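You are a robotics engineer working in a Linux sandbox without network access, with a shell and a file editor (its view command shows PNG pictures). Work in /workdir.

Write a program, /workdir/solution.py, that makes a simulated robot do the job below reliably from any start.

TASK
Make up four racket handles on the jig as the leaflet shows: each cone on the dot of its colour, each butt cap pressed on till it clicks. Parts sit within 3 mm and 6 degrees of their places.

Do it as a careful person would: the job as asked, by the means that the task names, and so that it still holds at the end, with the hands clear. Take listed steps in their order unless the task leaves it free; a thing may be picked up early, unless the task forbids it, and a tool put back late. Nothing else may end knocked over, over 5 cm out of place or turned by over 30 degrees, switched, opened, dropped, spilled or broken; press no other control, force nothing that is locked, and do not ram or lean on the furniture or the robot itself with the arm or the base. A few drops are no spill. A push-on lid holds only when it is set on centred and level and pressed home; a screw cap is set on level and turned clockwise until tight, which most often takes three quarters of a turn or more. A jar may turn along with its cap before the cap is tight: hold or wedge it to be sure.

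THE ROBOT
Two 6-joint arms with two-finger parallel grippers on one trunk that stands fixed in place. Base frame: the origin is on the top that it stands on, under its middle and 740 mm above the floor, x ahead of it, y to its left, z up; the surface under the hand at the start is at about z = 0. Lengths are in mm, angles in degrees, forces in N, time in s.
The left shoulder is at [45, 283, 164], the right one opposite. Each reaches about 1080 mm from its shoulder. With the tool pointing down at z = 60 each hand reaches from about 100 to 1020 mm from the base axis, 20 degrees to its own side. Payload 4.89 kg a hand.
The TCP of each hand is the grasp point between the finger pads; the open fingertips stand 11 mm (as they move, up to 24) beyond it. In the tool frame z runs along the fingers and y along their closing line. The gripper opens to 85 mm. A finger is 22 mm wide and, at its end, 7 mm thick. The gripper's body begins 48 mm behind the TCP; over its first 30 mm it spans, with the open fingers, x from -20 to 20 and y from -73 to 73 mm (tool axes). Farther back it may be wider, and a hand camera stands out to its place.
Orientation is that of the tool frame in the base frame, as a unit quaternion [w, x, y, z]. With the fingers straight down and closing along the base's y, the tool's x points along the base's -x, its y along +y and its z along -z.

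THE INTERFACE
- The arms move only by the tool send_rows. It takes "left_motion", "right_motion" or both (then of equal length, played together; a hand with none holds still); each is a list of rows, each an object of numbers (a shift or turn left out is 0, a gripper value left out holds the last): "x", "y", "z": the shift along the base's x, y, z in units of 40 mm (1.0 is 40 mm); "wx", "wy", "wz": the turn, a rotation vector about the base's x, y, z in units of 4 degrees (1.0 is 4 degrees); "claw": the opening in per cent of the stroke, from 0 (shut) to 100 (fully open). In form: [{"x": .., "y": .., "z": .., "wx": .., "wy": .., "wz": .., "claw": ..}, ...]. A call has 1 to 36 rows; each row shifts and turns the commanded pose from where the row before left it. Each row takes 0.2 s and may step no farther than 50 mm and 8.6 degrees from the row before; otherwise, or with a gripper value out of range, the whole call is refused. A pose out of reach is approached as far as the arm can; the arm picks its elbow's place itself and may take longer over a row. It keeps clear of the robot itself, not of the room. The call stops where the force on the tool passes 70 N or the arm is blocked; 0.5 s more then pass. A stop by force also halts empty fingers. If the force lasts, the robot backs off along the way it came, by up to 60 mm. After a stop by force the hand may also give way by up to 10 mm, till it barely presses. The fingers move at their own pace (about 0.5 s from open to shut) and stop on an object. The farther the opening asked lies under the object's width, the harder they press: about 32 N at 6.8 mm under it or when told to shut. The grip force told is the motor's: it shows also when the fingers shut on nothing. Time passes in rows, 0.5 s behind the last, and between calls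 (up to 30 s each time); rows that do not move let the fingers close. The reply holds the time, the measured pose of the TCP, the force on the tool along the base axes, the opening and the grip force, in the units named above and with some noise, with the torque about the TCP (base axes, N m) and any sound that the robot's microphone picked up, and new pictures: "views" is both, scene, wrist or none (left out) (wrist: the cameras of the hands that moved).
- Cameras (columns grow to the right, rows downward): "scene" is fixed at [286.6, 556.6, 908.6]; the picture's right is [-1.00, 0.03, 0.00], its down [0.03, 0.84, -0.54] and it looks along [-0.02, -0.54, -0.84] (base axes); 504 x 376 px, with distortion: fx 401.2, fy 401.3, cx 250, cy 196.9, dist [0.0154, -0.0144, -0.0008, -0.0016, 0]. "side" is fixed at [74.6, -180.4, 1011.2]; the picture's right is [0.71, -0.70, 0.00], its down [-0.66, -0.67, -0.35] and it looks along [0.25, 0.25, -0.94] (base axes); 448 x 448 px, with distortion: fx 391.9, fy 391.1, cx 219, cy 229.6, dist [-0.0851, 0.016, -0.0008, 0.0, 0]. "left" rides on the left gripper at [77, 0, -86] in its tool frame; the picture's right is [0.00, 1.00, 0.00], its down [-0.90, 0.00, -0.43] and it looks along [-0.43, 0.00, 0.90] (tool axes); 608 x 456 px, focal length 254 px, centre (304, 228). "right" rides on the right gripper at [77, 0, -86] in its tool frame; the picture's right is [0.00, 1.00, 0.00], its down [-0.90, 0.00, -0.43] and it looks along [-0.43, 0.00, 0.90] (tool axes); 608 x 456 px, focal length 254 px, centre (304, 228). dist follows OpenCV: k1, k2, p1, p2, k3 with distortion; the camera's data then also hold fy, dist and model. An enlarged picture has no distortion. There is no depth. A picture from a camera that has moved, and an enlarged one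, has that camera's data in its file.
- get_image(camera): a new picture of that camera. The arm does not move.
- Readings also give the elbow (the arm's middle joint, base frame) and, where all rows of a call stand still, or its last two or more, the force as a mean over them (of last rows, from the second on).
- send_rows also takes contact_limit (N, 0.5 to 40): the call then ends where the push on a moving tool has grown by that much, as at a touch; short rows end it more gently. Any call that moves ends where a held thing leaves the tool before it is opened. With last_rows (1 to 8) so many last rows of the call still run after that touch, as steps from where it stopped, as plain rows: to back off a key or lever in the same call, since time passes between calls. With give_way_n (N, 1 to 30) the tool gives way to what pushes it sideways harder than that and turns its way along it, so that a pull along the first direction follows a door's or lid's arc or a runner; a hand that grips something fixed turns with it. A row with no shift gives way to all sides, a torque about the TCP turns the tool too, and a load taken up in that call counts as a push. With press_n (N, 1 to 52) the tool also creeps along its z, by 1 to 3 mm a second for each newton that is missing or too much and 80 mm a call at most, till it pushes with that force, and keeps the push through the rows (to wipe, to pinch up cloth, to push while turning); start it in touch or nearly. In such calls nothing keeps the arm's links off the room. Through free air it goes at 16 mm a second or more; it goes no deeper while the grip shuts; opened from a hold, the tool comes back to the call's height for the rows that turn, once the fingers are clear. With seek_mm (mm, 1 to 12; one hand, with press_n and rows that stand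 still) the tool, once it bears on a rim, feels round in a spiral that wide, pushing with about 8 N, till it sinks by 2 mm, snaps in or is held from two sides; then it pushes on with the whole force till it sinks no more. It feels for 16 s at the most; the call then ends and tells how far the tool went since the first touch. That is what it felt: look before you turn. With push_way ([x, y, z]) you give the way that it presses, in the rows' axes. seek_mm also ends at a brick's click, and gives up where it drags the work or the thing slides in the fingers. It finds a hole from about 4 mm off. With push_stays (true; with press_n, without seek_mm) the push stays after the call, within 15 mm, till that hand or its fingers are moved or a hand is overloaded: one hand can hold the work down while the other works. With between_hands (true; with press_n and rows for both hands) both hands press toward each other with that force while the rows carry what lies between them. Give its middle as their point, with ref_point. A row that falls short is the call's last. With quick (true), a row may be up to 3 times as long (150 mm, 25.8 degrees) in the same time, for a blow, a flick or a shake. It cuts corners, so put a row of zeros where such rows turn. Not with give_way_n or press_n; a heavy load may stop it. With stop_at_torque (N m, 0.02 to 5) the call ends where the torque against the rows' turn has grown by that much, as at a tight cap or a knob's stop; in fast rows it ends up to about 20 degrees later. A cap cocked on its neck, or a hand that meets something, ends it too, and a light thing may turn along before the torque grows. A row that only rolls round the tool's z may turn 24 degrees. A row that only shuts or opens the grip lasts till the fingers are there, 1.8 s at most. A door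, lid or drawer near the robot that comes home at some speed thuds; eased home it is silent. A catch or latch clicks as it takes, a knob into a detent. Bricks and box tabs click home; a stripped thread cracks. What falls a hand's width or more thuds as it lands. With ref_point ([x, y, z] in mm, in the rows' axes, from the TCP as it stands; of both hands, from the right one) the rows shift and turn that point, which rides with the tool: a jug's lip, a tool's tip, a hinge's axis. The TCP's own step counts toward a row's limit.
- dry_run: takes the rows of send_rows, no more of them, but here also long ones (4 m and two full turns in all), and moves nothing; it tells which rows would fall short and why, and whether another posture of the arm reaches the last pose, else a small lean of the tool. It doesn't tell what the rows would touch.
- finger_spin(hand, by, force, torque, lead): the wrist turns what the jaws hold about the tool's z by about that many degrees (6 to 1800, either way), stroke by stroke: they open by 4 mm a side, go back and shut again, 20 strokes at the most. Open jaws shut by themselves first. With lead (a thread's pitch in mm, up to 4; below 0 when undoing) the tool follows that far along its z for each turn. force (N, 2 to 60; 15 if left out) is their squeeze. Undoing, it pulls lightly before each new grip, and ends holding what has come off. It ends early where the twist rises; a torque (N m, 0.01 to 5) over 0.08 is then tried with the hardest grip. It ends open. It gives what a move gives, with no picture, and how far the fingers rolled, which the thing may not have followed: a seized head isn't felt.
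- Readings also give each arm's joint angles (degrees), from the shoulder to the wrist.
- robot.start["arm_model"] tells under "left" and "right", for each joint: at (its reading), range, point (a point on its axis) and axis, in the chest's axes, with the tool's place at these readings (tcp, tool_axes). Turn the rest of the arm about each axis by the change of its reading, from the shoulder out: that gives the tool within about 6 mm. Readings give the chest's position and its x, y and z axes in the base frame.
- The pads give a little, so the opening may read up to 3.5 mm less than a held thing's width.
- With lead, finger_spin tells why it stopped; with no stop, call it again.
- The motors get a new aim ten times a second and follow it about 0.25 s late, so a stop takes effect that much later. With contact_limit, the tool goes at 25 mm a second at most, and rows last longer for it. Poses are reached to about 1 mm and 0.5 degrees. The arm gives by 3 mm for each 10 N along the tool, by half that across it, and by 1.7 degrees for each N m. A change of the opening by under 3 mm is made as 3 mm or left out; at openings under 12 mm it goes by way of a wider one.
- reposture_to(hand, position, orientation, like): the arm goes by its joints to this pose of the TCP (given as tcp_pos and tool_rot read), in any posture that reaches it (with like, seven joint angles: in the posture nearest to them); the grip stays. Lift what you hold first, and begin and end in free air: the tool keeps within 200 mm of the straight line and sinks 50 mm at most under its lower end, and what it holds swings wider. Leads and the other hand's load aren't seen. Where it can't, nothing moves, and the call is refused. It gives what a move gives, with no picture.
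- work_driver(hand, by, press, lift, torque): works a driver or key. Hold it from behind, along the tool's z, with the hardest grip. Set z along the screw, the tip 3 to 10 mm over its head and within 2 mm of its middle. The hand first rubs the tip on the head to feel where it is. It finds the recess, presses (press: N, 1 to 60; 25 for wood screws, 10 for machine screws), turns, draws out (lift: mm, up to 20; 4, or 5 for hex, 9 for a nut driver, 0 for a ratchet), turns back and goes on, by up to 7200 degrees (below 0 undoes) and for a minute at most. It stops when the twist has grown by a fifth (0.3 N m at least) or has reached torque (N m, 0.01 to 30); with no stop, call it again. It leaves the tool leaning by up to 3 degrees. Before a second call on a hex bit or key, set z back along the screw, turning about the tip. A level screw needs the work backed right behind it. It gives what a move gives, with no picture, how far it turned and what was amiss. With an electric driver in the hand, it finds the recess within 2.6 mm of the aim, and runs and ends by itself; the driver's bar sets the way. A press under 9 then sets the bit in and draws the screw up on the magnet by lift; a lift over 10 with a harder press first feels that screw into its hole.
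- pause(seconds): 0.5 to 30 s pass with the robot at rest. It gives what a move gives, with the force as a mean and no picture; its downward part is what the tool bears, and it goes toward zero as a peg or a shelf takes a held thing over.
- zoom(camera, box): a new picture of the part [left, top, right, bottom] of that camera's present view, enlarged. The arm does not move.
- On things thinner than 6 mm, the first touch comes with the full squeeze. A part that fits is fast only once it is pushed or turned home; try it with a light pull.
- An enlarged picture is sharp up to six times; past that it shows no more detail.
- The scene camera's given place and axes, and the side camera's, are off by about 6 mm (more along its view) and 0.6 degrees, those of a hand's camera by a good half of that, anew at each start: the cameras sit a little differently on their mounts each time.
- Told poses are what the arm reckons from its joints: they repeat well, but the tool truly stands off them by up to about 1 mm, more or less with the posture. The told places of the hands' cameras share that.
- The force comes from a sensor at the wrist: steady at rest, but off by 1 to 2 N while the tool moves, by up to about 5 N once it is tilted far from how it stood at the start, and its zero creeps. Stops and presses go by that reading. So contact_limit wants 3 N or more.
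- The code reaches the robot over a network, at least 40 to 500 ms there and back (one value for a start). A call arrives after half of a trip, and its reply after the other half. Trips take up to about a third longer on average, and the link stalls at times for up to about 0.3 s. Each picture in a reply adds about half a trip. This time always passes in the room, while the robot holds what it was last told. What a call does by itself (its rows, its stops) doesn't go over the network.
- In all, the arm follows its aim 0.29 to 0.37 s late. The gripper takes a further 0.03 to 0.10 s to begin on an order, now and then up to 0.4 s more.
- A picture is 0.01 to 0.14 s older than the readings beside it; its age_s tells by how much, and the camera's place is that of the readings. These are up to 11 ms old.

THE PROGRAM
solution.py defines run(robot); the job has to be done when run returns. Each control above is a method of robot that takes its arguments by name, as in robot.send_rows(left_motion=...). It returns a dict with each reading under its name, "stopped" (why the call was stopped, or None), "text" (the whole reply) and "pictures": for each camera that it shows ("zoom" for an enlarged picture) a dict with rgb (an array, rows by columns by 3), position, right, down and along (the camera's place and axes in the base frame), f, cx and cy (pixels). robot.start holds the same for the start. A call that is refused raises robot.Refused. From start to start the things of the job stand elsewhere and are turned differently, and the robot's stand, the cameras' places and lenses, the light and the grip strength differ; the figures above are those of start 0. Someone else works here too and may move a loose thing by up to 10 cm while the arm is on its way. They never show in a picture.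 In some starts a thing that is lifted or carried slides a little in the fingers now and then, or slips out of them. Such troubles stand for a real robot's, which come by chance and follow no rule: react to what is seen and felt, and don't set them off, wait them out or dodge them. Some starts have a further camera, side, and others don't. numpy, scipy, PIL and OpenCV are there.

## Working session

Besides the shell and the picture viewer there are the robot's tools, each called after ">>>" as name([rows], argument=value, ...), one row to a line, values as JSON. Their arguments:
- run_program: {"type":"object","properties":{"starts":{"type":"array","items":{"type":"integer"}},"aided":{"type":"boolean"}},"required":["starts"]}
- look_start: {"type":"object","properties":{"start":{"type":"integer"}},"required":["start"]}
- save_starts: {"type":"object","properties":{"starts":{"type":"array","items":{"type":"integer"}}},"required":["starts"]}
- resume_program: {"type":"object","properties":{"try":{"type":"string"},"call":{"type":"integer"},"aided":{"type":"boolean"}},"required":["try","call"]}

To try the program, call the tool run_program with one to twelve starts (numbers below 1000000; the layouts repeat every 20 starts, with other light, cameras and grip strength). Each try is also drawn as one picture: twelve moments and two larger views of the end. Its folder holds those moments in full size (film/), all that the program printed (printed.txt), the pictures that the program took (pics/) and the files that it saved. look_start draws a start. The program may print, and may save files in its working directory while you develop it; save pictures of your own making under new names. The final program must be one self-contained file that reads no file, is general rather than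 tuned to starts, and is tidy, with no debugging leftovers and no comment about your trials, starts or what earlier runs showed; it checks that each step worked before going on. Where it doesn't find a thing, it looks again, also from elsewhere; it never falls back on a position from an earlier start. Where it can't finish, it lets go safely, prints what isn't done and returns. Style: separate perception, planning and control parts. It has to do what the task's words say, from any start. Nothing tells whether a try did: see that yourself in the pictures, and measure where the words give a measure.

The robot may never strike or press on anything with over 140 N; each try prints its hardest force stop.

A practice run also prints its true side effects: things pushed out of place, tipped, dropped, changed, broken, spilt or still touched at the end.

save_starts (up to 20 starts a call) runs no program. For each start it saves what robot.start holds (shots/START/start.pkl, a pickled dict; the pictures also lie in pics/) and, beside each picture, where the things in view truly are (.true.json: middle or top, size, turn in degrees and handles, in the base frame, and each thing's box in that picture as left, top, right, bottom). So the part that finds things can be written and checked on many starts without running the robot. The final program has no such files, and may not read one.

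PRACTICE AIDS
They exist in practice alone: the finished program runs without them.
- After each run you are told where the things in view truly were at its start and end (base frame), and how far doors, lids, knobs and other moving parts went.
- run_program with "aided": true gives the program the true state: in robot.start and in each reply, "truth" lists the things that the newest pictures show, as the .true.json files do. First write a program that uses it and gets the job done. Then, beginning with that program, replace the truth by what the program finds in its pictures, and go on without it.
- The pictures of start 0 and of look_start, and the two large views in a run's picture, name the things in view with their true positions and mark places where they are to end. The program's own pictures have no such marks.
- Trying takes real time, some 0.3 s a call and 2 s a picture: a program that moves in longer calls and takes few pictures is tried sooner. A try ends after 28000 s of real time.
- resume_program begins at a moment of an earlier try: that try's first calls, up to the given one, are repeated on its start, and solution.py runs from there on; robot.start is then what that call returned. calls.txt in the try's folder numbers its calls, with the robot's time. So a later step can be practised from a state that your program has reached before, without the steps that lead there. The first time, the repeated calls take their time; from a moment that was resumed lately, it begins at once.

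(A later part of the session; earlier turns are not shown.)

View /workdir/v/a.png

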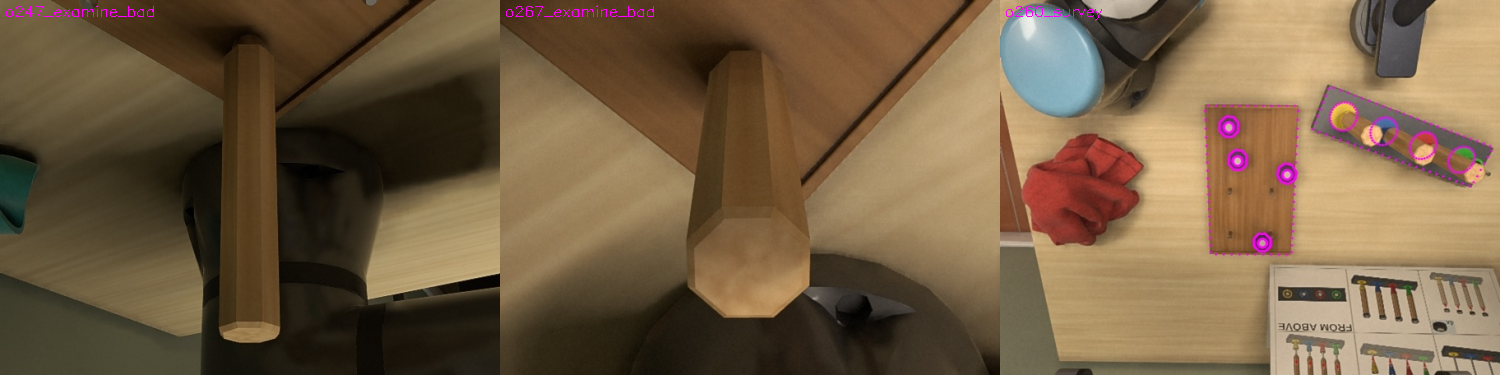

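```bash
cd /workdir && ls && wc -l src/*.py && cat build.sh && cat src/a_model.py
```

```text
build.sh
dev
mont.py
pics
runs
shots
solution.py
src
src_all.py
start0
tab.py
v
  268 src/a_model.py
  566 src/b_perception.py
  330 src/c_planning.py
  177 src/d_control.py
  385 src/e_job.py
 1726 total
#!/bin/sh
cd /workdir; cat src/*.py > solution.py
[ "$1" = final ] || cat dev/tail.py >> solution.py
python -c "import ast;ast.parse(open('solution.py').read())" && wc -l solution.py
"""Makes up four racket handles on the jig: the cones, then the handles, then the butt caps.

Lengths are in mm. A pose is a 4 x 4 matrix in the base frame. The frame of a part lies in the
middle of the end that goes on first, with z along its axis and x and y square to its flats.
"""
from collections import Counter
from dataclasses import dataclass, field, replace
from functools import lru_cache, partial
from itertools import product

import cv2
import numpy as np
from scipy.sparse.csgraph import dijkstra
from scipy.spatial.transform import Rotation

# ======================================================================================
# Model: poses, shapes and what is known of the bench
# ======================================================================================

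SIDES = {"right": -1, "left": 1}
COLOURS = ("green", "red", "blue", "yellow")
JIG_TOP, PIN_TOP, BOARD_TOP = 26.0, 121.0, 8.0
STATIONS = (-105.0, -35.0, 35.0, 105.0)
DOT_RADIUS = 21.15
DOWN = np.diag([-1.0, 1.0, -1.0, 1.0])


class Trouble(Exception):
    """A step did not go as planned."""


def shift(x=0.0, y=0.0, z=0.0):
    pose = np.eye(4)
    pose[:3, 3] = x, y, z
    return pose


def turn(x=0.0, y=0.0, z=0.0):
    """The pose that turns by a rotation vector, given in degrees."""
    pose = np.eye(4)
    pose[:3, :3] = cv2.Rodrigues(np.radians([x, y, z]))[0]
    return pose


def inverse(pose):
    return np.linalg.inv(pose)


def carry(pose, points):
    """Points as one pose, or each of a stack of poses, places them."""
    return points @ np.swapaxes(pose[..., :3, :3], -1, -2) + pose[..., None, :3, 3]


def difference(start, end):
    """The shift and the rotation vector (degrees) that lead from one pose to another."""
    rotation = Rotation.from_matrix(end[:3, :3] @ start[:3, :3].T)
    return end[:3, 3] - start[:3, 3], rotation.as_rotvec(degrees=True)


def length(vectors):
    return np.linalg.norm(vectors, axis=-1)


def lean(axis):
    """Degrees between a direction and straight up."""
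    return np.degrees(np.arccos(np.clip(axis[..., 2], -1, 1)))


def heading(pose):
    return np.degrees(np.arctan2(pose[1, 0], pose[0, 0]))


def ring(radius, z, sides=40, x=0.0, y=0.0):
    """Corners of a level polygon; the radius is that of its flats."""
    angles = (np.arange(sides) + 0.5) * 2 * np.pi / sides
    reach = radius / np.cos(np.pi / sides)
    return np.c_[x + reach * np.cos(angles), y + reach * np.sin(angles), np.full(sides, z)]


class Piece:
    """A convex piece of a shape, bounded by a box or by a cylinder along z."""

    def __init__(self, corners, cylinder):
        self.corners, self.cylinder = corners, cylinder
        self.middle = (corners.max(0) + corners.min(0)) / 2
        self.half = (corners.max(0) - corners.min(0)) / 2
        self.radius = length((corners - self.middle)[:, :2]).max()

    def distance(self, points):
        over = np.abs(points - self.middle)
        if self.cylinder:
            over = np.stack([length(over[..., :2]) - self.radius, over[..., 2] - self.half[2]], -1)
        else:
            over = over - self.half
        return length(np.maximum(over, 0)) + np.minimum(over.max(-1), 0)

    def skin(self, spacing):
        """Points spread over the piece's bounds."""
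        counts = np.ceil(2 * self.half / spacing).astype(int) + 1
        if self.cylinder:
            levels = np.linspace(-self.half[2], self.half[2], counts[2])
            return self.middle + np.vstack([ring(0.93 * self.radius, z, 8) for z in levels])
        grid = np.array(list(product(*(np.linspace(-1, 1, n) for n in counts))))
        return self.middle + grid[np.abs(grid).max(1) == 1] * self.half


def block(xs, ys, zs):
    return Piece(np.array(list(product(xs, ys, zs)), float), cylinder=False)


def lathe(profile, sides=40, x=0.0, y=0.0):
    """A piece made of rings, each given as (z, radius)."""
    return Piece(np.vstack([ring(r, z, sides, x, y) for z, r in profile]), cylinder=True)


def peg(x, y, top):
    return lathe([(0, 4), (top, 4)], 12, x, y)


@dataclass(eq=False)
class Shape:
    name: str
    body: list                                  # the pieces that make its outline
    extras: list = field(default_factory=list)  # pins, pegs and rims
    spots: list = field(default_factory=list)   # rings of another colour on its top
    tone: str = None                            # its colour, if all of its kind share one
    symmetry: int = 180                         # degrees about z that leave it as it was
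    tilts: tuple = (0,)                         # the tilts that it can rest at

    def __post_init__(self):
        self.corners = np.vstack([piece.corners for piece in self.body])
        self.size = np.ptp(self.corners, axis=0)
        self.middle = (self.corners.max(0) + self.corners.min(0)) / 2
        self.pieces = self.body + self.extras
        self.width, self.top = self.size[:2].min(), self.corners[:, 2].max()


def board(name, half, pegs, peg_top):
    rims = [block((end * half, end * (half - 5)), (-75, 75), (0, 13)) for end in (-1, 1)]
    return Shape(name, [block((-half, half), (-75, 75), (0, BOARD_TOP))],
                 extras=rims + [peg(x, y, peg_top) for x, y in pegs], tone="brown")


CONE = Shape("cone", [lathe([(0, 6.25), (19.5, 8.6)]),
                      lathe([(19.5, 8.6), (37, 12.6), (49.2, 12.7)])],
             symmetry=15, tilts=(0, 80, 180))
HANDLE = Shape("handle", [lathe([(11.5, 12), (148.5, 12), (150, 10.6)], 8),
                          lathe([(0, 8.75), (11.5, 8.75)])],
               tone="wood", symmetry=45, tilts=(0, 90))
CAP = Shape("butt cap", [lathe([(0, 14.4), (13.7, 14.6), (15, 13.5)], 8)],
            spots=[ring(8, 15.1)], tone="dark", symmetry=45, tilts=(0, 22, 90, 180))
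JIG = Shape("jig", [block((-143.6, 143.6), (-34.1, 34.1), (JIG_TOP - 0.5, JIG_TOP))],
            extras=[block((-145, 145), (-35, 35), (0, JIG_TOP))]
            + [peg(x, 0, PIN_TOP) for x in STATIONS],
            spots=[ring(DOT_RADIUS, JIG_TOP, x=x) for x in STATIONS], tone="grey")
DOTS = Shape("dots", [lathe([(JIG_TOP, DOT_RADIUS + 2)], x=x) for x in STATIONS])
TRAY_PEGS = list(product((8, 88), (-36, 36)))
TRAY = board("cone board", 130, TRAY_PEGS, 33)
RACK = board("handle board", 85, product((-40, 40), (-36, 36)), 43)
LEAFLET = Shape("leaflet", [block((0, 330), (-225, 225), (-150, 0))])
LEAFLET_SLOPE = 54
POST = Shape("post", [block((-75, 85), (-45, 45), (0, 100))])

PARTS = (CONE, HANDLE, CAP)                      # in the order of the leaflet
SEAT = {CONE: JIG_TOP, HANDLE: 64.0, CAP: 203.5}  # height of a part's frame once it is home
MOUTH = {CONE: PIN_TOP, HANDLE: PIN_TOP, CAP: 214.0}  # ... and where it begins to go on
REST_TILTS = {CONE: (0, 80), HANDLE: (90,), CAP: (0, 90)}  # how it may be put down on the way


@dataclass(eq=False)
class Thing:
    shape: Shape
    pose: np.ndarray
    colour: str = None
    score: float = 0.0

    @property
    def tone(self):
        return self.colour or self.shape.tone

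    @property
    def centre(self):
        return carry(self.pose, self.shape.middle)[0]

    @property
    def tilt(self):
        return lean(self.pose[:3, 2])

    @property
    def label(self):
        return f"{self.colour} {self.shape.name}" if self.colour else self.shape.name

    def distance(self, points):
        local = (points - self.pose[:3, 3]) @ self.pose[:3, :3]
        return np.min([piece.distance(local) for piece in self.shape.pieces], axis=0)

    def variants(self):
        """All poses in which it would look as it does."""
        return np.array([self.pose @ turn(z=angle) for angle in range(0, 360, self.shape.symmetry)])


def rod(start, end, radius):
    """A cylinder that encloses the capsule between two points."""
    span = length(end - start)
    pose = shift(*start)
    pose[:3, :3] = Rotation.align_vectors([end - start], [[0, 0, 1]])[0].as_matrix()
    return Thing(Shape("rod", [lathe([(-radius, radius), (span + radius, radius)], 12)]), pose)


def fingertip(opening):
    """How far the fingertips stand beyond the TCP."""
    return np.sqrt(57.15 ** 2 - (opening / 2 - 4.9) ** 2) - 32.5


@lru_cache(maxsize=None)
def gripper(opening):
    """The gripper in the tool frame: its body is the fingers' ends, the rest are extras."""
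    inner, tip = opening / 2, fingertip(opening)
    ends, rest = [], [block((-20, 20), (-30, 30), (-80, -48)),
                      block((36, 96), (-23, 23), (-120, -76)),
                      block((-54, -26), (-23, 23), (-120, -80))]
    for side in (-1, 1):
        def span(near, far):
            return side * near, side * far
        ends += [block((-11, 11), span(inner, inner + 7.2), (tip - 37.5, tip)),
                 block((-8, 8), span(inner + 7.2, inner + 13.5), (tip - 40, tip - 6.5))]
        rest += [block((-17, 17), span(inner + 2, inner + 24), (tip - 55, tip - 38)),
                 block((-19, 19), span(inner, min(inner + 40, 74)), (tip - 75, tip - 52)),
                 block((-19, 19), span(28, 62 + inner / 3.5), (-98, tip - 75))]
    return Shape("gripper", ends, rest)


class Bench:
    """What is known of the bench and of how far the job has come."""

    def __init__(self):
        self.low = self.high = None   # corners (x, y) of the free top
        self.clutter = []
        self.jig = None
        self.dots = None              # the colour of each station
        self.boards = []
        self.loose = []
        self.seated = set()           # (shape, station)
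        self.clicked = set()          # stations whose cap has clicked

    def seat(self, shape, station):
        """The part as it stands once it is home."""
        pose = self.jig.pose @ shift(STATIONS[station], 0, SEAT[shape])
        return Thing(shape, pose, self.dots[station] if shape is CONE else None)

    def assembly(self):
        return [self.seat(shape, station) for shape in PARTS for station in range(len(STATIONS))
                if (shape, station) in self.seated]

    def assembly_without(self, station):
        return [self.seat(shape, other) for shape, other in self.seated if other != station]

    def things(self):
        jig = [self.jig] + self.assembly() if self.jig else []
        return [Thing(POST, np.eye(4))] + self.clutter + jig + self.boards + self.loose

    def ground(self, points):
        """The height of what a thing would rest on at these places."""
        height = np.zeros(points.shape[:-1])
        for thing in self.boards + ([self.jig] if self.jig else []):
            local = (points[..., :2] - thing.pose[:2, 3]) @ thing.pose[:2, :2]
            height[(np.abs(local) < thing.shape.size[:2] / 2).all(-1)] = thing.shape.top
        return height
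```

```bash
cd /workdir && cat src/b_perception.py
```

```text
# ======================================================================================
# Perception: finding the shapes in the pictures of the hand cameras
# ======================================================================================

MOVED = 115.0          # how far round its old place a thing is looked for


def ramp(value, zero, one):
    return np.clip((value - zero) / (one - zero), 0, 1)


# How much a pixel is of a tone, from a = log(red / green), b = log(green / blue) and the
# brightness, all three relative to the bench top.
TONES = {
    "top": lambda a, b, light: ramp(np.hypot(a, b / 2), 0.09, 0.05),
    "red": lambda a, b, light: ramp(a - b, 0.25, 0.55) * ramp(a, 0.15, 0.35),
    "green": lambda a, b, light: (0.35 * ramp(a, 0, -0.15) * ramp(b, 0.2, 0.5)
                                  + 0.65 * ramp(np.minimum(-a, b + 0.3), 0.2, 0.45)),
    "blue": lambda a, b, light: (0.3 * ramp(-a - b, 0, 0.25) * ramp(a, 0.1, 0)
                                 + 0.7 * ramp(np.minimum(0.1 - a, -b), 0.3, 0.48)),
    "yellow": lambda a, b, light: ramp(b - 1.5 * a, 0.15, 0.4) * ramp(a, -0.3, -0.15),
    "wood": lambda a, b, light: (ramp(a, 0.025, 0.085) * ramp(a, 0.22, 0.15)
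                                 * ramp(b, 0, 0.06) * ramp(b, 0.5, 0.35)),
    "brown": lambda a, b, light: ramp(a, 0.08, 0.17) * ramp(a, 0.5, 0.35) * ramp(b, 0, 0.1),
    "grey": lambda a, b, light: ramp(np.hypot(a + 0.11, b + 0.24), 0.22, 0.1),
    "dark": lambda a, b, light: ((0.6 * ramp(light, 0.75, 0.45) + 0.4 * ramp(light, 0.4, 0.1))
                                 * ramp(a + b, 0.3, 0.05) * ramp(np.hypot(a, b + 0.15), 0.65, 0.45)),
    "vivid": lambda a, b, light: ramp(np.hypot(a, b), 0.45, 0.6),
}


def sample(image, pixels):
    """Values of a picture at (column, row) places; zero outside it."""
    places = np.resize(np.clip(pixels - 0.5, -9, 9999), (pixels.size // 512 + 1, 256, 2))
    values = cv2.remap(image, places.astype(np.float32), None, cv2.INTER_LINEAR)
    values = values.reshape(-1, *image.shape[2:])[:pixels.size // 2]
    return values.reshape(pixels.shape[:-1] + image.shape[2:])


class Camera:
    """What has been learnt of a hand camera: its colour balance and the error of its mount."""

    def __init__(self):
        self.balance = None
        self.mount = np.eye(4)
        self.calibrated = False


class View:
    """A picture with its geometry. The masks are things that hide what lies behind them."""

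    def __init__(self, picture, camera, masks=(), whole=None):
        self.camera, self.masks = camera, list(masks)
        self.f, self.principal = picture["f"], np.array([picture["cx"], picture["cy"]])
        self.told = shift(*picture["position"])
        axes = np.array([picture["right"], picture["down"], picture["along"]])
        self.told[:3, :3] = Rotation.from_matrix(axes.T).as_matrix()
        rgb = cv2.GaussianBlur(picture["rgb"].astype(np.float32), (0, 0), 0.8)
        self.size = np.array(rgb.shape[1::-1])
        if camera.balance is None:
            camera.balance = self.bench_colour(rgb)
        rgb /= camera.balance
        rgb /= self.exposure(rgb, whole)
        self.light = rgb.mean(2)
        logs = np.log(rgb + 0.03)
        self.a, self.b = logs[..., 0] - logs[..., 1], logs[..., 1] - logs[..., 2]
        self.contrast = np.dstack([self.light, np.diff(rgb, axis=2) * np.float32([5, 2])])
        self.tones = {}

    def bench_colour(self, rgb):
        """The commonest colour of the top in front of the robot."""
        pixels = self.project(grid((100, -450), (420, 450), 8).reshape(-1, 3))
        colours = sample(rgb, pixels)
        colours = colours[colours.min(1) > 0]
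        hues = np.diff(np.log(colours), axis=1)
        usual = np.median(hues, axis=0)
        for _ in range(5):
            alike = np.abs(hues - usual).max(1) < 0.06
            usual = hues[alike].mean(0)
        return np.median(colours[alike], axis=0).astype(np.float32)

    def exposure(self, rgb, whole):
        """The brightness of the bench top; an enlargement takes it from its whole picture."""
        light = rgb.mean(2)
        if whole is None:
            hues = np.diff(np.log(rgb + 0.03), axis=2)
            return np.percentile(light[np.abs(hues).max(2) < 0.06], 70)
        pixels = grid((4, 4), self.size - 4, 8)[..., :2]
        same = (pixels - self.principal) * whole.f / self.f + whole.principal
        return np.median(sample(light, pixels) / (sample(whole.light, same) + 1e-3))

    @property
    def eye(self):
        return self.told @ self.camera.mount

    def tone(self, name):
        if name not in self.tones:
            self.tones[name] = TONES[name](self.a, self.b, self.light).astype(np.float32)
        return self.tones[name]

    def pixels(self, points):
        """Where points of the camera's own frame show."""
        return points[..., :2] / np.maximum(points[..., 2:], 1) * self.f + self.principal

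    def project(self, points):
        eye = self.eye
        return self.pixels((points - eye[:3, 3]) @ eye[:3, :3])

    def scale(self, point):
        """Pixels to the mm at a point."""
        return self.f / max((point - self.eye[:3, 3]) @ self.eye[:3, 2], 1)

    def open_area(self, others=(), behind=None):
        """One where no mask and none of the other things shows (in front of `behind`, if given)."""
        area = np.ones(self.size[::-1], np.uint8)
        eye = self.eye
        for thing in self.masks + list(others):
            for piece in thing.shape.pieces:
                if behind is not None and thing in others and not self.hides(thing, piece, behind):
                    continue
                corners = carry(inverse(eye) @ thing.pose, piece.corners)
                corners = corners[corners[:, 2] > 10]
                if len(corners) > 2:
                    hull = cv2.convexHull(np.round(self.pixels(corners) - 0.5).astype(np.int32))
                    cv2.fillConvexPoly(area, hull, 0)
        border = 1 + 2 * int(np.ceil(self.f / 300))
        return cv2.erode(area, np.ones((border, border), np.uint8)).astype(np.float32)

    @staticmethod
    def hides(thing, piece, other):
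        """Whether a piece reaches high enough to hide some of another thing from above."""
        return carry(thing.pose, piece.corners)[:, 2].max() > other.centre[2] + 2


def grid(low, high, step):
    """Points on the plane z = 0, rows along y and columns along x."""
    x, y = np.meshgrid(np.arange(low[0], high[0], step), np.arange(low[1], high[1], step))
    return np.stack([x, y, np.zeros_like(x)], -1).astype(float)


def trace(corners, pixels, count):
    """Points round the convex hull of projected corners, their outward normals, and the hull."""
    order = cv2.convexHull(pixels.astype(np.float32), returnPoints=False)[:, 0]
    corners, pixels = corners[order], pixels[order]
    sides = np.roll(pixels, -1, 0) - pixels
    spans = length(sides) + 1e-9
    normals = sides[:, ::-1] * (1, -1) / spans[:, None]
    normals *= np.sign(np.sum(normals * (pixels - pixels.mean(0))))
    ends = np.cumsum(spans)
    along = (np.arange(count) + 0.5) * ends[-1] / count
    side = np.searchsorted(ends, along)
    share = 1 - (ends[side] - along) / spans[side]
    points = corners[side] + share[:, None] * (np.roll(corners, -1, 0) - corners)[side]
    return points, normals[side], (normals, np.sum(normals * pixels, 1))


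def outline(view, shape, placed, count):
    """Edge points of a shape placed in the camera's frame, and normals that lead out of its tone."""
    def pixels(points):
        return view.pixels(carry(placed, points))

    weights = np.array([piece.half.sum() for piece in shape.body])
    traces = [trace(piece.corners, pixels(piece.corners), int(count * weight / weights.sum()))
              for piece, weight in zip(shape.body, weights)]
    edges = []
    for points, normals, hull in traces:
        outer = np.ones(len(points), bool)
        for _, _, other in traces:
            if other is not hull:
                outer &= (pixels(points) @ other[0].T - other[1]).max(1) > -0.1
        edges.append((points[outer], normals[outer]))
    if placed[:3, 2] @ placed[:3, 3] < -0.3 * length(placed[:3, 3]):
        for spot in shape.spots:
            points, normals, _ = trace(spot, pixels(spot), count // 2)
            edges.append((points, -normals))
    return np.vstack([e[0] for e in edges]), np.vstack([e[1] for e in edges])


def find_edges(view, tone, pixels, normals, reach, depth):
    """For each point the offset along its normal of the edge where the tone ends, and its worth.

    `reach` is how far off the edge is expected, `depth` how far to either side the tone is read.
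    """
    step = max(0.5, reach / 6)
    pad = int(np.ceil(depth / step))
    half = int(np.ceil(2.5 * reach / step)) + pad + 2
    offsets = np.arange(-half, half + 1) * step
    lines = pixels[:, None] + offsets[:, None] * normals[:, None]
    member = sample(view.tone(tone), lines)
    gate = np.clip(member[:, :-2 * pad] - member[:, 2 * pad:], 0, 0.5) * 2
    slope = np.sum(np.gradient(sample(view.contrast, lines), axis=1) ** 2, -1)
    offsets, slope = offsets[pad:-pad], slope[:, pad:-pad]
    best = (gate * np.sqrt(slope) * np.exp(-0.5 * (offsets / reach) ** 2)).argmax(1)
    weights = slope * np.exp(-0.5 * ((offsets - offsets[best, None]) / max(step, 1.2)) ** 2) + 1e-12
    return weights @ offsets / weights.sum(1), gate[np.arange(len(best)), best]


def adjust(sightings, shape, tone, spread, reach):
    """The parameters that lay a shape's outline on the edges of some pictures.

    A sighting is (view, open area, function from the parameters to the shape's pose in the
    camera's frame). The parameters are expected near zero, within their `spread`.
    """
    spread = np.append(spread, 0.35)   # the last one takes up the blur's swelling of the outline
    values = np.zeros(len(spread))
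    for reach_now in np.geomspace(reach, 0.3, 12):
        normal, pull = np.diag(spread ** -2.0), -values * spread ** -2.0
        for view, area, place in sightings:
            placed = place(values)
            scale = view.f / max(carry(placed, shape.middle)[0, 2], 1)
            points, normals = outline(view, shape, placed, 110)
            pixels = view.pixels(carry(placed, points))
            width = max(reach_now * scale, 1.2)
            offsets, worth = find_edges(view, tone, pixels, normals, width, np.clip(0.7 * scale, 2, 6))
            slopes = np.ones((len(points), len(values)))
            for i, nudge in enumerate(np.eye(len(values))[:-1] * 0.01):
                moved = view.pixels(carry(place(values + nudge), points))
                slopes[:, i] = np.sum((moved - pixels) * normals, 1) / 0.01
            errors = offsets - values[-1]
            weights = worth * sample(area, pixels) / (1 + (1.2 * errors / width) ** 2) ** 2
            weights *= 12 / len(points) / max(0.35, 0.06 * scale, width / 12) ** 2
            normal += slopes.T @ (weights[:, None] * slopes)
            pull += slopes.T @ (weights * errors)
        values += np.linalg.solve(normal, pull)
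    return values[:-1]


def support(view, area, thing):
    """How well a picture bears a thing out, from 0 to 1, and the share of it that is in sight."""
    placed = inverse(view.eye) @ thing.pose
    points, normals = outline(view, thing.shape, placed, 110)
    pixels = view.pixels(carry(placed, points))
    scale = view.scale(thing.centre)
    depth, slack = np.clip(0.7 * scale, 2, 6), max(1.3, 0.45 * scale)
    offsets, worth = find_edges(view, thing.tone, pixels, normals, 1.5 * slack, depth)
    in_sight = sample(area, pixels) > 0.5
    borne_out = in_sight & (worth > 0.3) & (np.abs(offsets) < slack)
    inside, outside = (sample(view.tone(thing.tone), pixels + way * depth * normals) for way in (-1, 1))
    blended = in_sight & ~borne_out & (np.minimum(inside, outside) > 0.4)
    share = borne_out.sum() / max(in_sight.sum() - 0.6 * blended.sum(), 25)
    return share * ramp(np.percentile(inside * in_sight, 90), 0.3, 0.5), in_sight.mean()


def fit(view, area, thing, spread, reach, axes=np.eye(4), pivot=None):
    """The thing at the pose near its own that suits a picture best, with that pose's score.

    `spread` tells how far it may shift (mm) along and turn (degrees) about the given axes.
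    """
    frame = axes.copy()
    frame[:3, 3] = thing.centre if pivot is None else pivot
    to_camera, own = inverse(view.eye) @ frame, inverse(frame) @ thing.pose

    def moved(values):
        return shift(*values[:3]) @ turn(*values[3:6]) @ own

    values = adjust([(view, area, lambda v: to_camera @ moved(v))], thing.shape, thing.tone,
                    np.maximum(spread, 0.01), reach)
    fitted = replace(thing, pose=frame @ moved(values))
    fitted.score = support(view, area, fitted)[0]
    return fitted


def attitudes(shape, tilt):
    """The ways in which a shape can rest at a tilt, each on z = 0 with its middle over the origin."""
    if tilt % 180:
        angles = range(0, 360, 45 if tilt < 45 else 10)
    else:
        angles = range(0, shape.symmetry, 15 if shape in PARTS else 3)
    tilted = turn(y=tilt) @ shift(*-shape.middle)
    lowest = min(carry(tilted, piece.corners)[:, 2].min() for piece in shape.pieces)
    return [shift(z=-lowest) @ turn(z=angle) @ tilted for angle in angles]


def guesses(view, area, sought, tilt, places, band):
    """Rough poses, best first, at which the tone fills the outline and stops outside it."""
    shape, tone = sought.shape, view.tone(sought.tone)
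    poses = attitudes(shape, tilt)
    centres = places + carry(poses[0], shape.middle)[0]
    pixels = view.project(centres)
    blur = max(int(0.7 * shape.width * view.scale(centres.mean(0))), 1)
    likely = sample(cv2.blur(ramp(tone, 0.3, 0.5) * area, (blur, blur)), pixels) > 0.15
    places = places[likely]
    tiles = np.floor(places[:, :2] / max(90, 2 * shape.width)) @ (1, 1000)
    found = []
    for tile in np.unique(tiles):
        group = places[tiles == tile]
        middle = group.mean(0)
        scores = []
        for pose in poses:
            points, normals = outline(view, shape, inverse(view.eye) @ shift(*middle) @ pose, 36)
            pixels = view.project(carry(pose, points) + group[:, None])
            across = normals * max(band * view.scale(middle), 1.5)
            drop = sample(tone, pixels - across) - sample(tone, pixels + across)
            scores.append((drop * sample(area, pixels)).mean(1))
        found += [replace(sought, pose=shift(*place) @ poses[best], score=score) for place, best, score
                  in zip(group, np.argmax(scores, 0), np.max(scores, 0)) if score > 0.15]
    return sorted(found, key=lambda thing: -thing.score)


def flat(places):
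    """The ground for things that stand on the bare top."""
    return 0.0


def resting_spread(shape, free_height=0.0):
    """How far a thing that rests on the bench may be off a rough pose."""
    tilt = 12 if shape is CAP else 1.5 if shape in PARTS else 0
    return np.array([8, 8, free_height, tilt, tilt, 20])


def settle(view, thing, ground, least_tilt):
    """The thing moved along the line of sight onto the ground; a slight tilt is taken for none."""
    pose, foot = thing.pose, thing.centre
    if thing.tilt < least_tilt:
        pose = shift(*thing.centre) @ turn(z=heading(pose)) @ shift(*-thing.shape.middle)
    corners = carry(pose, thing.shape.corners)
    if least_tilt <= thing.tilt <= 180 - least_tilt:
        foot = corners[corners[:, 2].argmin()]
    sight = thing.centre - view.eye[:3, 3]
    return replace(thing, pose=shift(*sight * (ground(foot) - corners[:, 2].min()) / sight[2]) @ pose)


def search(view, area, sought, low, high, ground, tilts, most):
    """Up to so many things like the one sought for each tilt, between two corners of the bench."""
    band = np.clip(sought.shape.width / 10, 2.5, 7)
    places = grid(low, high, band).reshape(-1, 3)
    places[:, 2] = ground(places)
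    found = []
    for tilt in tilts:
        rough = guesses(view, area, sought, tilt, places, band)
        for _ in range(most):
            if rough:
                thing = fit(view, area, rough[0], resting_spread(sought.shape), band)
                thing.score *= ramp(support(view, area, thing)[1], 0.3, 0.7)
                found.append(settle(view, thing, ground, 12) if thing.shape is CAP else thing)
                apart = rough[0].distance(np.array([other.centre for other in rough])) > 6
                rough = [other for other, keep in zip(rough, apart) if keep]
    return found


def merit(thing):
    """A thing's score, less a little for attitudes that are seldom met."""
    return thing.score - 0.12 * (thing.tilt > 45)


def choose(views, areas, found, most):
    """The best of the things found, judged in all pictures, none of them inside another."""
    for thing in found:
        votes = []
        for view, area in zip(views, areas):
            if support(view, area, thing)[1] > 0.6:
                votes.append(fit(view, area, thing, resting_spread(thing.shape), 5).score)
        thing.score = (2 * thing.score + sum(votes)) / (2 + len(votes))
    chosen = []
    for thing in sorted(found, key=merit, reverse=True):
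        if len(chosen) < most and thing.score > 0.4 and all(
                min(other.distance(thing.centre), thing.distance(other.centre)) > 6 for other in chosen):
            chosen.append(thing)
    return chosen


def find_all(views, sought, most, bench, known, ground):
    """Looks all over the bench for things like the one sought; the known ones are passed over."""
    areas = [view.open_area(known) for view in views]
    found, chosen = [], []
    for tilts in (sought.shape.tilts[:1], sought.shape.tilts[1:]):
        if sum(thing.score > 0.75 for thing in chosen) < most:
            for view, area in zip(views, areas):
                more = search(view, area, sought, bench.low, bench.high, ground, tilts, most + 1)
                found += [thing for thing in more if thing.score > 0.4]
            chosen = choose(views, areas, [replace(thing) for thing in found], most)
    return chosen


def top_maps(views, tone, places):
    """For each picture, where on the bench's plane a tone shows, and where the picture sees it."""
    pixels = [view.project(places) for view in views]
    return (np.array([sample(view.tone(tone), at) > 0.5 for view, at in zip(views, pixels)]),
            np.array([sample(view.open_area(), at) > 0.5 for view, at in zip(views, pixels)]))


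def patches(mask, places, least):
    """The broad, connected patches of a map that have at least so many cells, the largest first."""
    mask = cv2.morphologyEx(mask.astype(np.uint8), cv2.MORPH_OPEN, np.ones((7, 7), np.uint8))
    count, labels = cv2.connectedComponents(mask)
    found = [places[labels == label][:, :2] for label in range(1, count)]
    return sorted((patch for patch in found if len(patch) >= least), key=len, reverse=True)


def measure_room(views, bench):
    """Finds how far the top reaches, and the leaflet and the heaps of cloth on it."""
    places = grid((-60, -900), (900, 900), 6)
    shows, seen = top_maps(views, "top", places)
    top = patches((shows & seen).any(0), places, 600)
    if not top:
        raise Trouble("the bench top is not in sight")
    top = np.vstack(top)
    back, wall = np.percentile(top[:, 0], (0.5, 99.5))
    right, left = np.percentile(top[:, 1], (0.3, 99.7))
    bench.low, bench.high = np.array([back, right]), np.array([wall, left])
    on_top = ((places[..., :2] > bench.low) & (places[..., :2] < bench.high)).all(-1)
    bench.clutter = []
    shows, seen = top_maps(views, "grey", places)
    paper = cv2.morphologyEx((shows & seen).any(0).astype(np.uint8), cv2.MORPH_CLOSE, np.ones((7, 7), np.uint8))
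    for sheet in patches(paper & on_top & (places[..., 0] > wall - 270), places, 900)[:1]:
        front = sheet[sheet[:, 0] < sheet[:, 0].min() + 36]
        middle = (front[:, 1].min() + front[:, 1].max()) / 2
        bench.clutter.append(Thing(LEAFLET, shift(front[:, 0].min(), middle) @ turn(y=-LEAFLET_SLOPE)))
    shows, seen = top_maps(views, "vivid", places)
    for heap in patches((shows | ~seen).all(0) & (shows & seen).any(0) & on_top, places, 200):
        middle, size, angle = cv2.minAreaRect(heap.astype(np.float32))
        x, y = np.maximum(np.array(size) / 2 - 20, 10)
        bench.clutter.append(Thing(Shape("heap", [block((-x, x), (-y, y), (0, 90))]),
                                   shift(*middle) @ turn(z=angle)))


def nearest_variant(thing, pose):
    """The thing with that one of its like poses which is turned least from the given pose."""
    variants = thing.variants()
    return replace(thing, pose=variants[np.argmax(variants[:, :3, 0] @ pose[:3, 0])])


def read_dots(views, jig):
    """The colour of each station's dot."""
    shares = np.zeros((len(STATIONS), len(COLOURS)))
    for view, (i, x), (j, colour) in product(views, enumerate(STATIONS), enumerate(COLOURS)):
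        rim = view.project(carry(jig.pose, ring(0.75 * DOT_RADIUS, JIG_TOP, x=x)))
        shares[i, j] += sample(view.tone(colour), rim).mean()
    dots = [COLOURS[j] for j in shares.argmax(1)]
    if len(set(dots)) < len(dots):
        raise Trouble("the colours of the dots are not clear")
    return dots


def face_tray(views, tray, parts):
    """The cone board, turned so that its pegs lie where the pictures show something standing."""
    def evidence(pose):
        total = 0.0
        for view, (x, y) in product(views, TRAY_PEGS):
            pixels = view.project(carry(pose, np.vstack([ring(3, z, 8, x, y) for z in (17, 25, 33)])))
            if sample(areas[view], pixels).min() > 0.5:
                spread = np.std(np.log(sample(view.light, pixels) + 0.02))
                total += min(spread, 0.2) - 0.08
        return total

    areas = {view: view.open_area(parts) for view in views}
    return replace(tray, pose=max(tray.variants(), key=evidence))


def survey(views, bench):
    """Finds the jig, the boards and the loose parts, and tells whether no part is missing."""
    fixed = [Thing(POST, np.eye(4))] + bench.clutter
    jigs = find_all(views, Thing(JIG, None), 1, bench, fixed, flat)
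    if not jigs:
        return False
    bench.jig = nearest_variant(jigs[0], (bench.jig or jigs[0]).pose)
    bench.dots = bench.dots or read_dots(views, bench.jig)
    known = fixed + bench.assembly() + [Thing(DOTS, bench.jig.pose)]
    trays = find_all(views, Thing(TRAY, None), 1, bench, known, flat)
    bench.boards = trays + find_all(views, Thing(RACK, None), 1, bench, known + trays, flat)
    bench.loose = []
    for shape in PARTS:
        wanted = [bench.seat(shape, station).colour for station in range(len(STATIONS))
                  if (shape, station) not in bench.seated]
        for colour in dict.fromkeys(wanted):
            bench.loose += find_all(views, Thing(shape, None, colour), wanted.count(colour),
                                    bench, known, bench.ground)
    bench.boards[:len(trays)] = [face_tray(views, tray, bench.loose) for tray in trays]
    return len(bench.loose) + len(bench.seated) == len(PARTS) * len(STATIONS)


def calibrate(camera, views, jig):
    """Learns the error of a camera's mount from pictures of the jig taken from several sides."""
    def mount(values):
        return shift(*values[:3]) @ turn(*values[3:6])

    def placed(values):
        return shift(*values[6:8]) @ jig.pose @ turn(z=values[8])

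    def sighting(view):
        return view, view.open_area(), lambda values: inverse(view.told @ mount(values)) @ placed(values)

    sightings = [sighting(view) for view in views]
    values = adjust(sightings, JIG, JIG.tone, (4, 4, 4, 0.4, 0.4, 0.4, 8, 8, 2), 8)
    camera.mount = mount(values)
    jig = replace(jig, pose=placed(values))
    if min(support(view, area, jig)[0] for view, area, _ in sightings) < 0.5:
        camera.mount = np.eye(4)
        raise Trouble("the pictures of the jig do not agree")
    camera.calibrated = True


def track(view, thing, others, ground):
    """Updates a thing from a picture, looking round its old place if it is no longer there.

    Tells whether the picture shows it.
    """
    best = fit(view, view.open_area(others, behind=thing), thing, resting_spread(thing.shape), 6)
    if thing.shape is CAP:
        best = settle(view, best, ground, 12)
    if best.score < 0.6:
        low, high = thing.centre[:2] - MOVED, thing.centre[:2] + MOVED
        found = search(view, view.open_area(others), thing, low, high, ground, thing.shape.tilts, 2)
        found = [other for other in found if other.score > 0.7 and length(other.centre - thing.centre) > 12]
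        best = max([best] + found, key=merit)
    if best.score > 0.45:
        thing.pose, thing.score = nearest_variant(best, thing.pose).pose, best.score
    return best.score > 0.45


def refresh(view, bench, near):
    """Brings the things round a point up to date."""
    for thing in [bench.jig] + bench.boards + bench.loose:
        others = [other for other in bench.loose + bench.assembly() if other is not thing]
        if thing.distance(near) < 140 and support(view, view.open_area(others, thing), thing)[1] > 0.5:
            if thing.shape in PARTS:
                track(view, thing, others + [Thing(DOTS, bench.jig.pose)], bench.ground)
            else:
                track(view, thing, others, flat)


def examine(view, part, bench):
    """Finds the exact pose of a loose part in an enlarged picture, however it has come to rest."""
    shape = part.shape
    area = view.open_area([other for other in bench.loose + bench.assembly() if other is not part], part)
    low, high = part.centre[:2] - 10, part.centre[:2] + 10
    found = [fit(view, area, part, resting_spread(shape), 3)]
    found += search(view, area, part, low, high, bench.ground, [t for t in shape.tilts if t < 45], 1)
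    upright = [thing for thing in found if thing.tilt < 45 and thing.score > 0.75]
    if not upright:
        found += search(view, area, part, low, high, bench.ground, [t for t in shape.tilts if t > 45], 1)
        end_for_end = shift(z=shape.top) @ turn(y=180)
        found += [fit(view, area, replace(thing, pose=thing.pose @ end_for_end), resting_spread(shape), 3)
                  for thing in found if abs(thing.tilt - 90) < 5]
    best = fit(view, area, max(upright or found, key=merit), resting_spread(shape, 2.5), 1.5)
    settled = settle(view, best, bench.ground, 7 if shape is CAP else 15)
    settled = fit(view, area, settled, resting_spread(shape, 1) if settled.tilt else (3, 3, 0, 0, 0, 10), 2)
    if settled.score > best.score - 0.2:
        best = settled
    if best.score < 0.5:
        raise Trouble(f"the {part.label} is not where it was")
    part.pose, part.score = best.pose, best.score


def find_held(view, load, tool):
    """The held part in the tool frame; it may have slid or swung between the pads."""
    area, pads = view.open_area(), shift(z=fingertip(load.shape.width) - 8)
    found = []
    for slides, swings in (((0, -3, 4), (0,)), ((-4, 0, 5, 10, 16), (-24, -12, 0, 12, 24))):
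        if not found or max(thing.score for thing in found) < 0.75:
            for slide, swing in product(slides, swings):
                pose = shift(z=-slide) @ tool @ pads @ turn(y=swing) @ inverse(pads) @ load.pose
                found.append(fit(view, area, replace(load, pose=pose), (3, 1, 3, 1, 4, 1), 3,
                                 tool, (tool @ pads)[:3, 3]))
    best = max(found, key=lambda thing: thing.score)
    if best.score < 0.45:
        raise Trouble(f"the {load.label} cannot be made out in the fingers")
    return replace(best, pose=inverse(tool) @ best.pose)


def find_seated(view, seat, others):
    """A part on the jig as a picture shows it."""
    top = carry(seat.pose, np.array([0, 0, seat.shape.top]))[0]
    return fit(view, view.open_area(others, seat), seat, (1.5, 1.5, 1, 0.6, 0.6, 8), 2.5, pivot=top)
```

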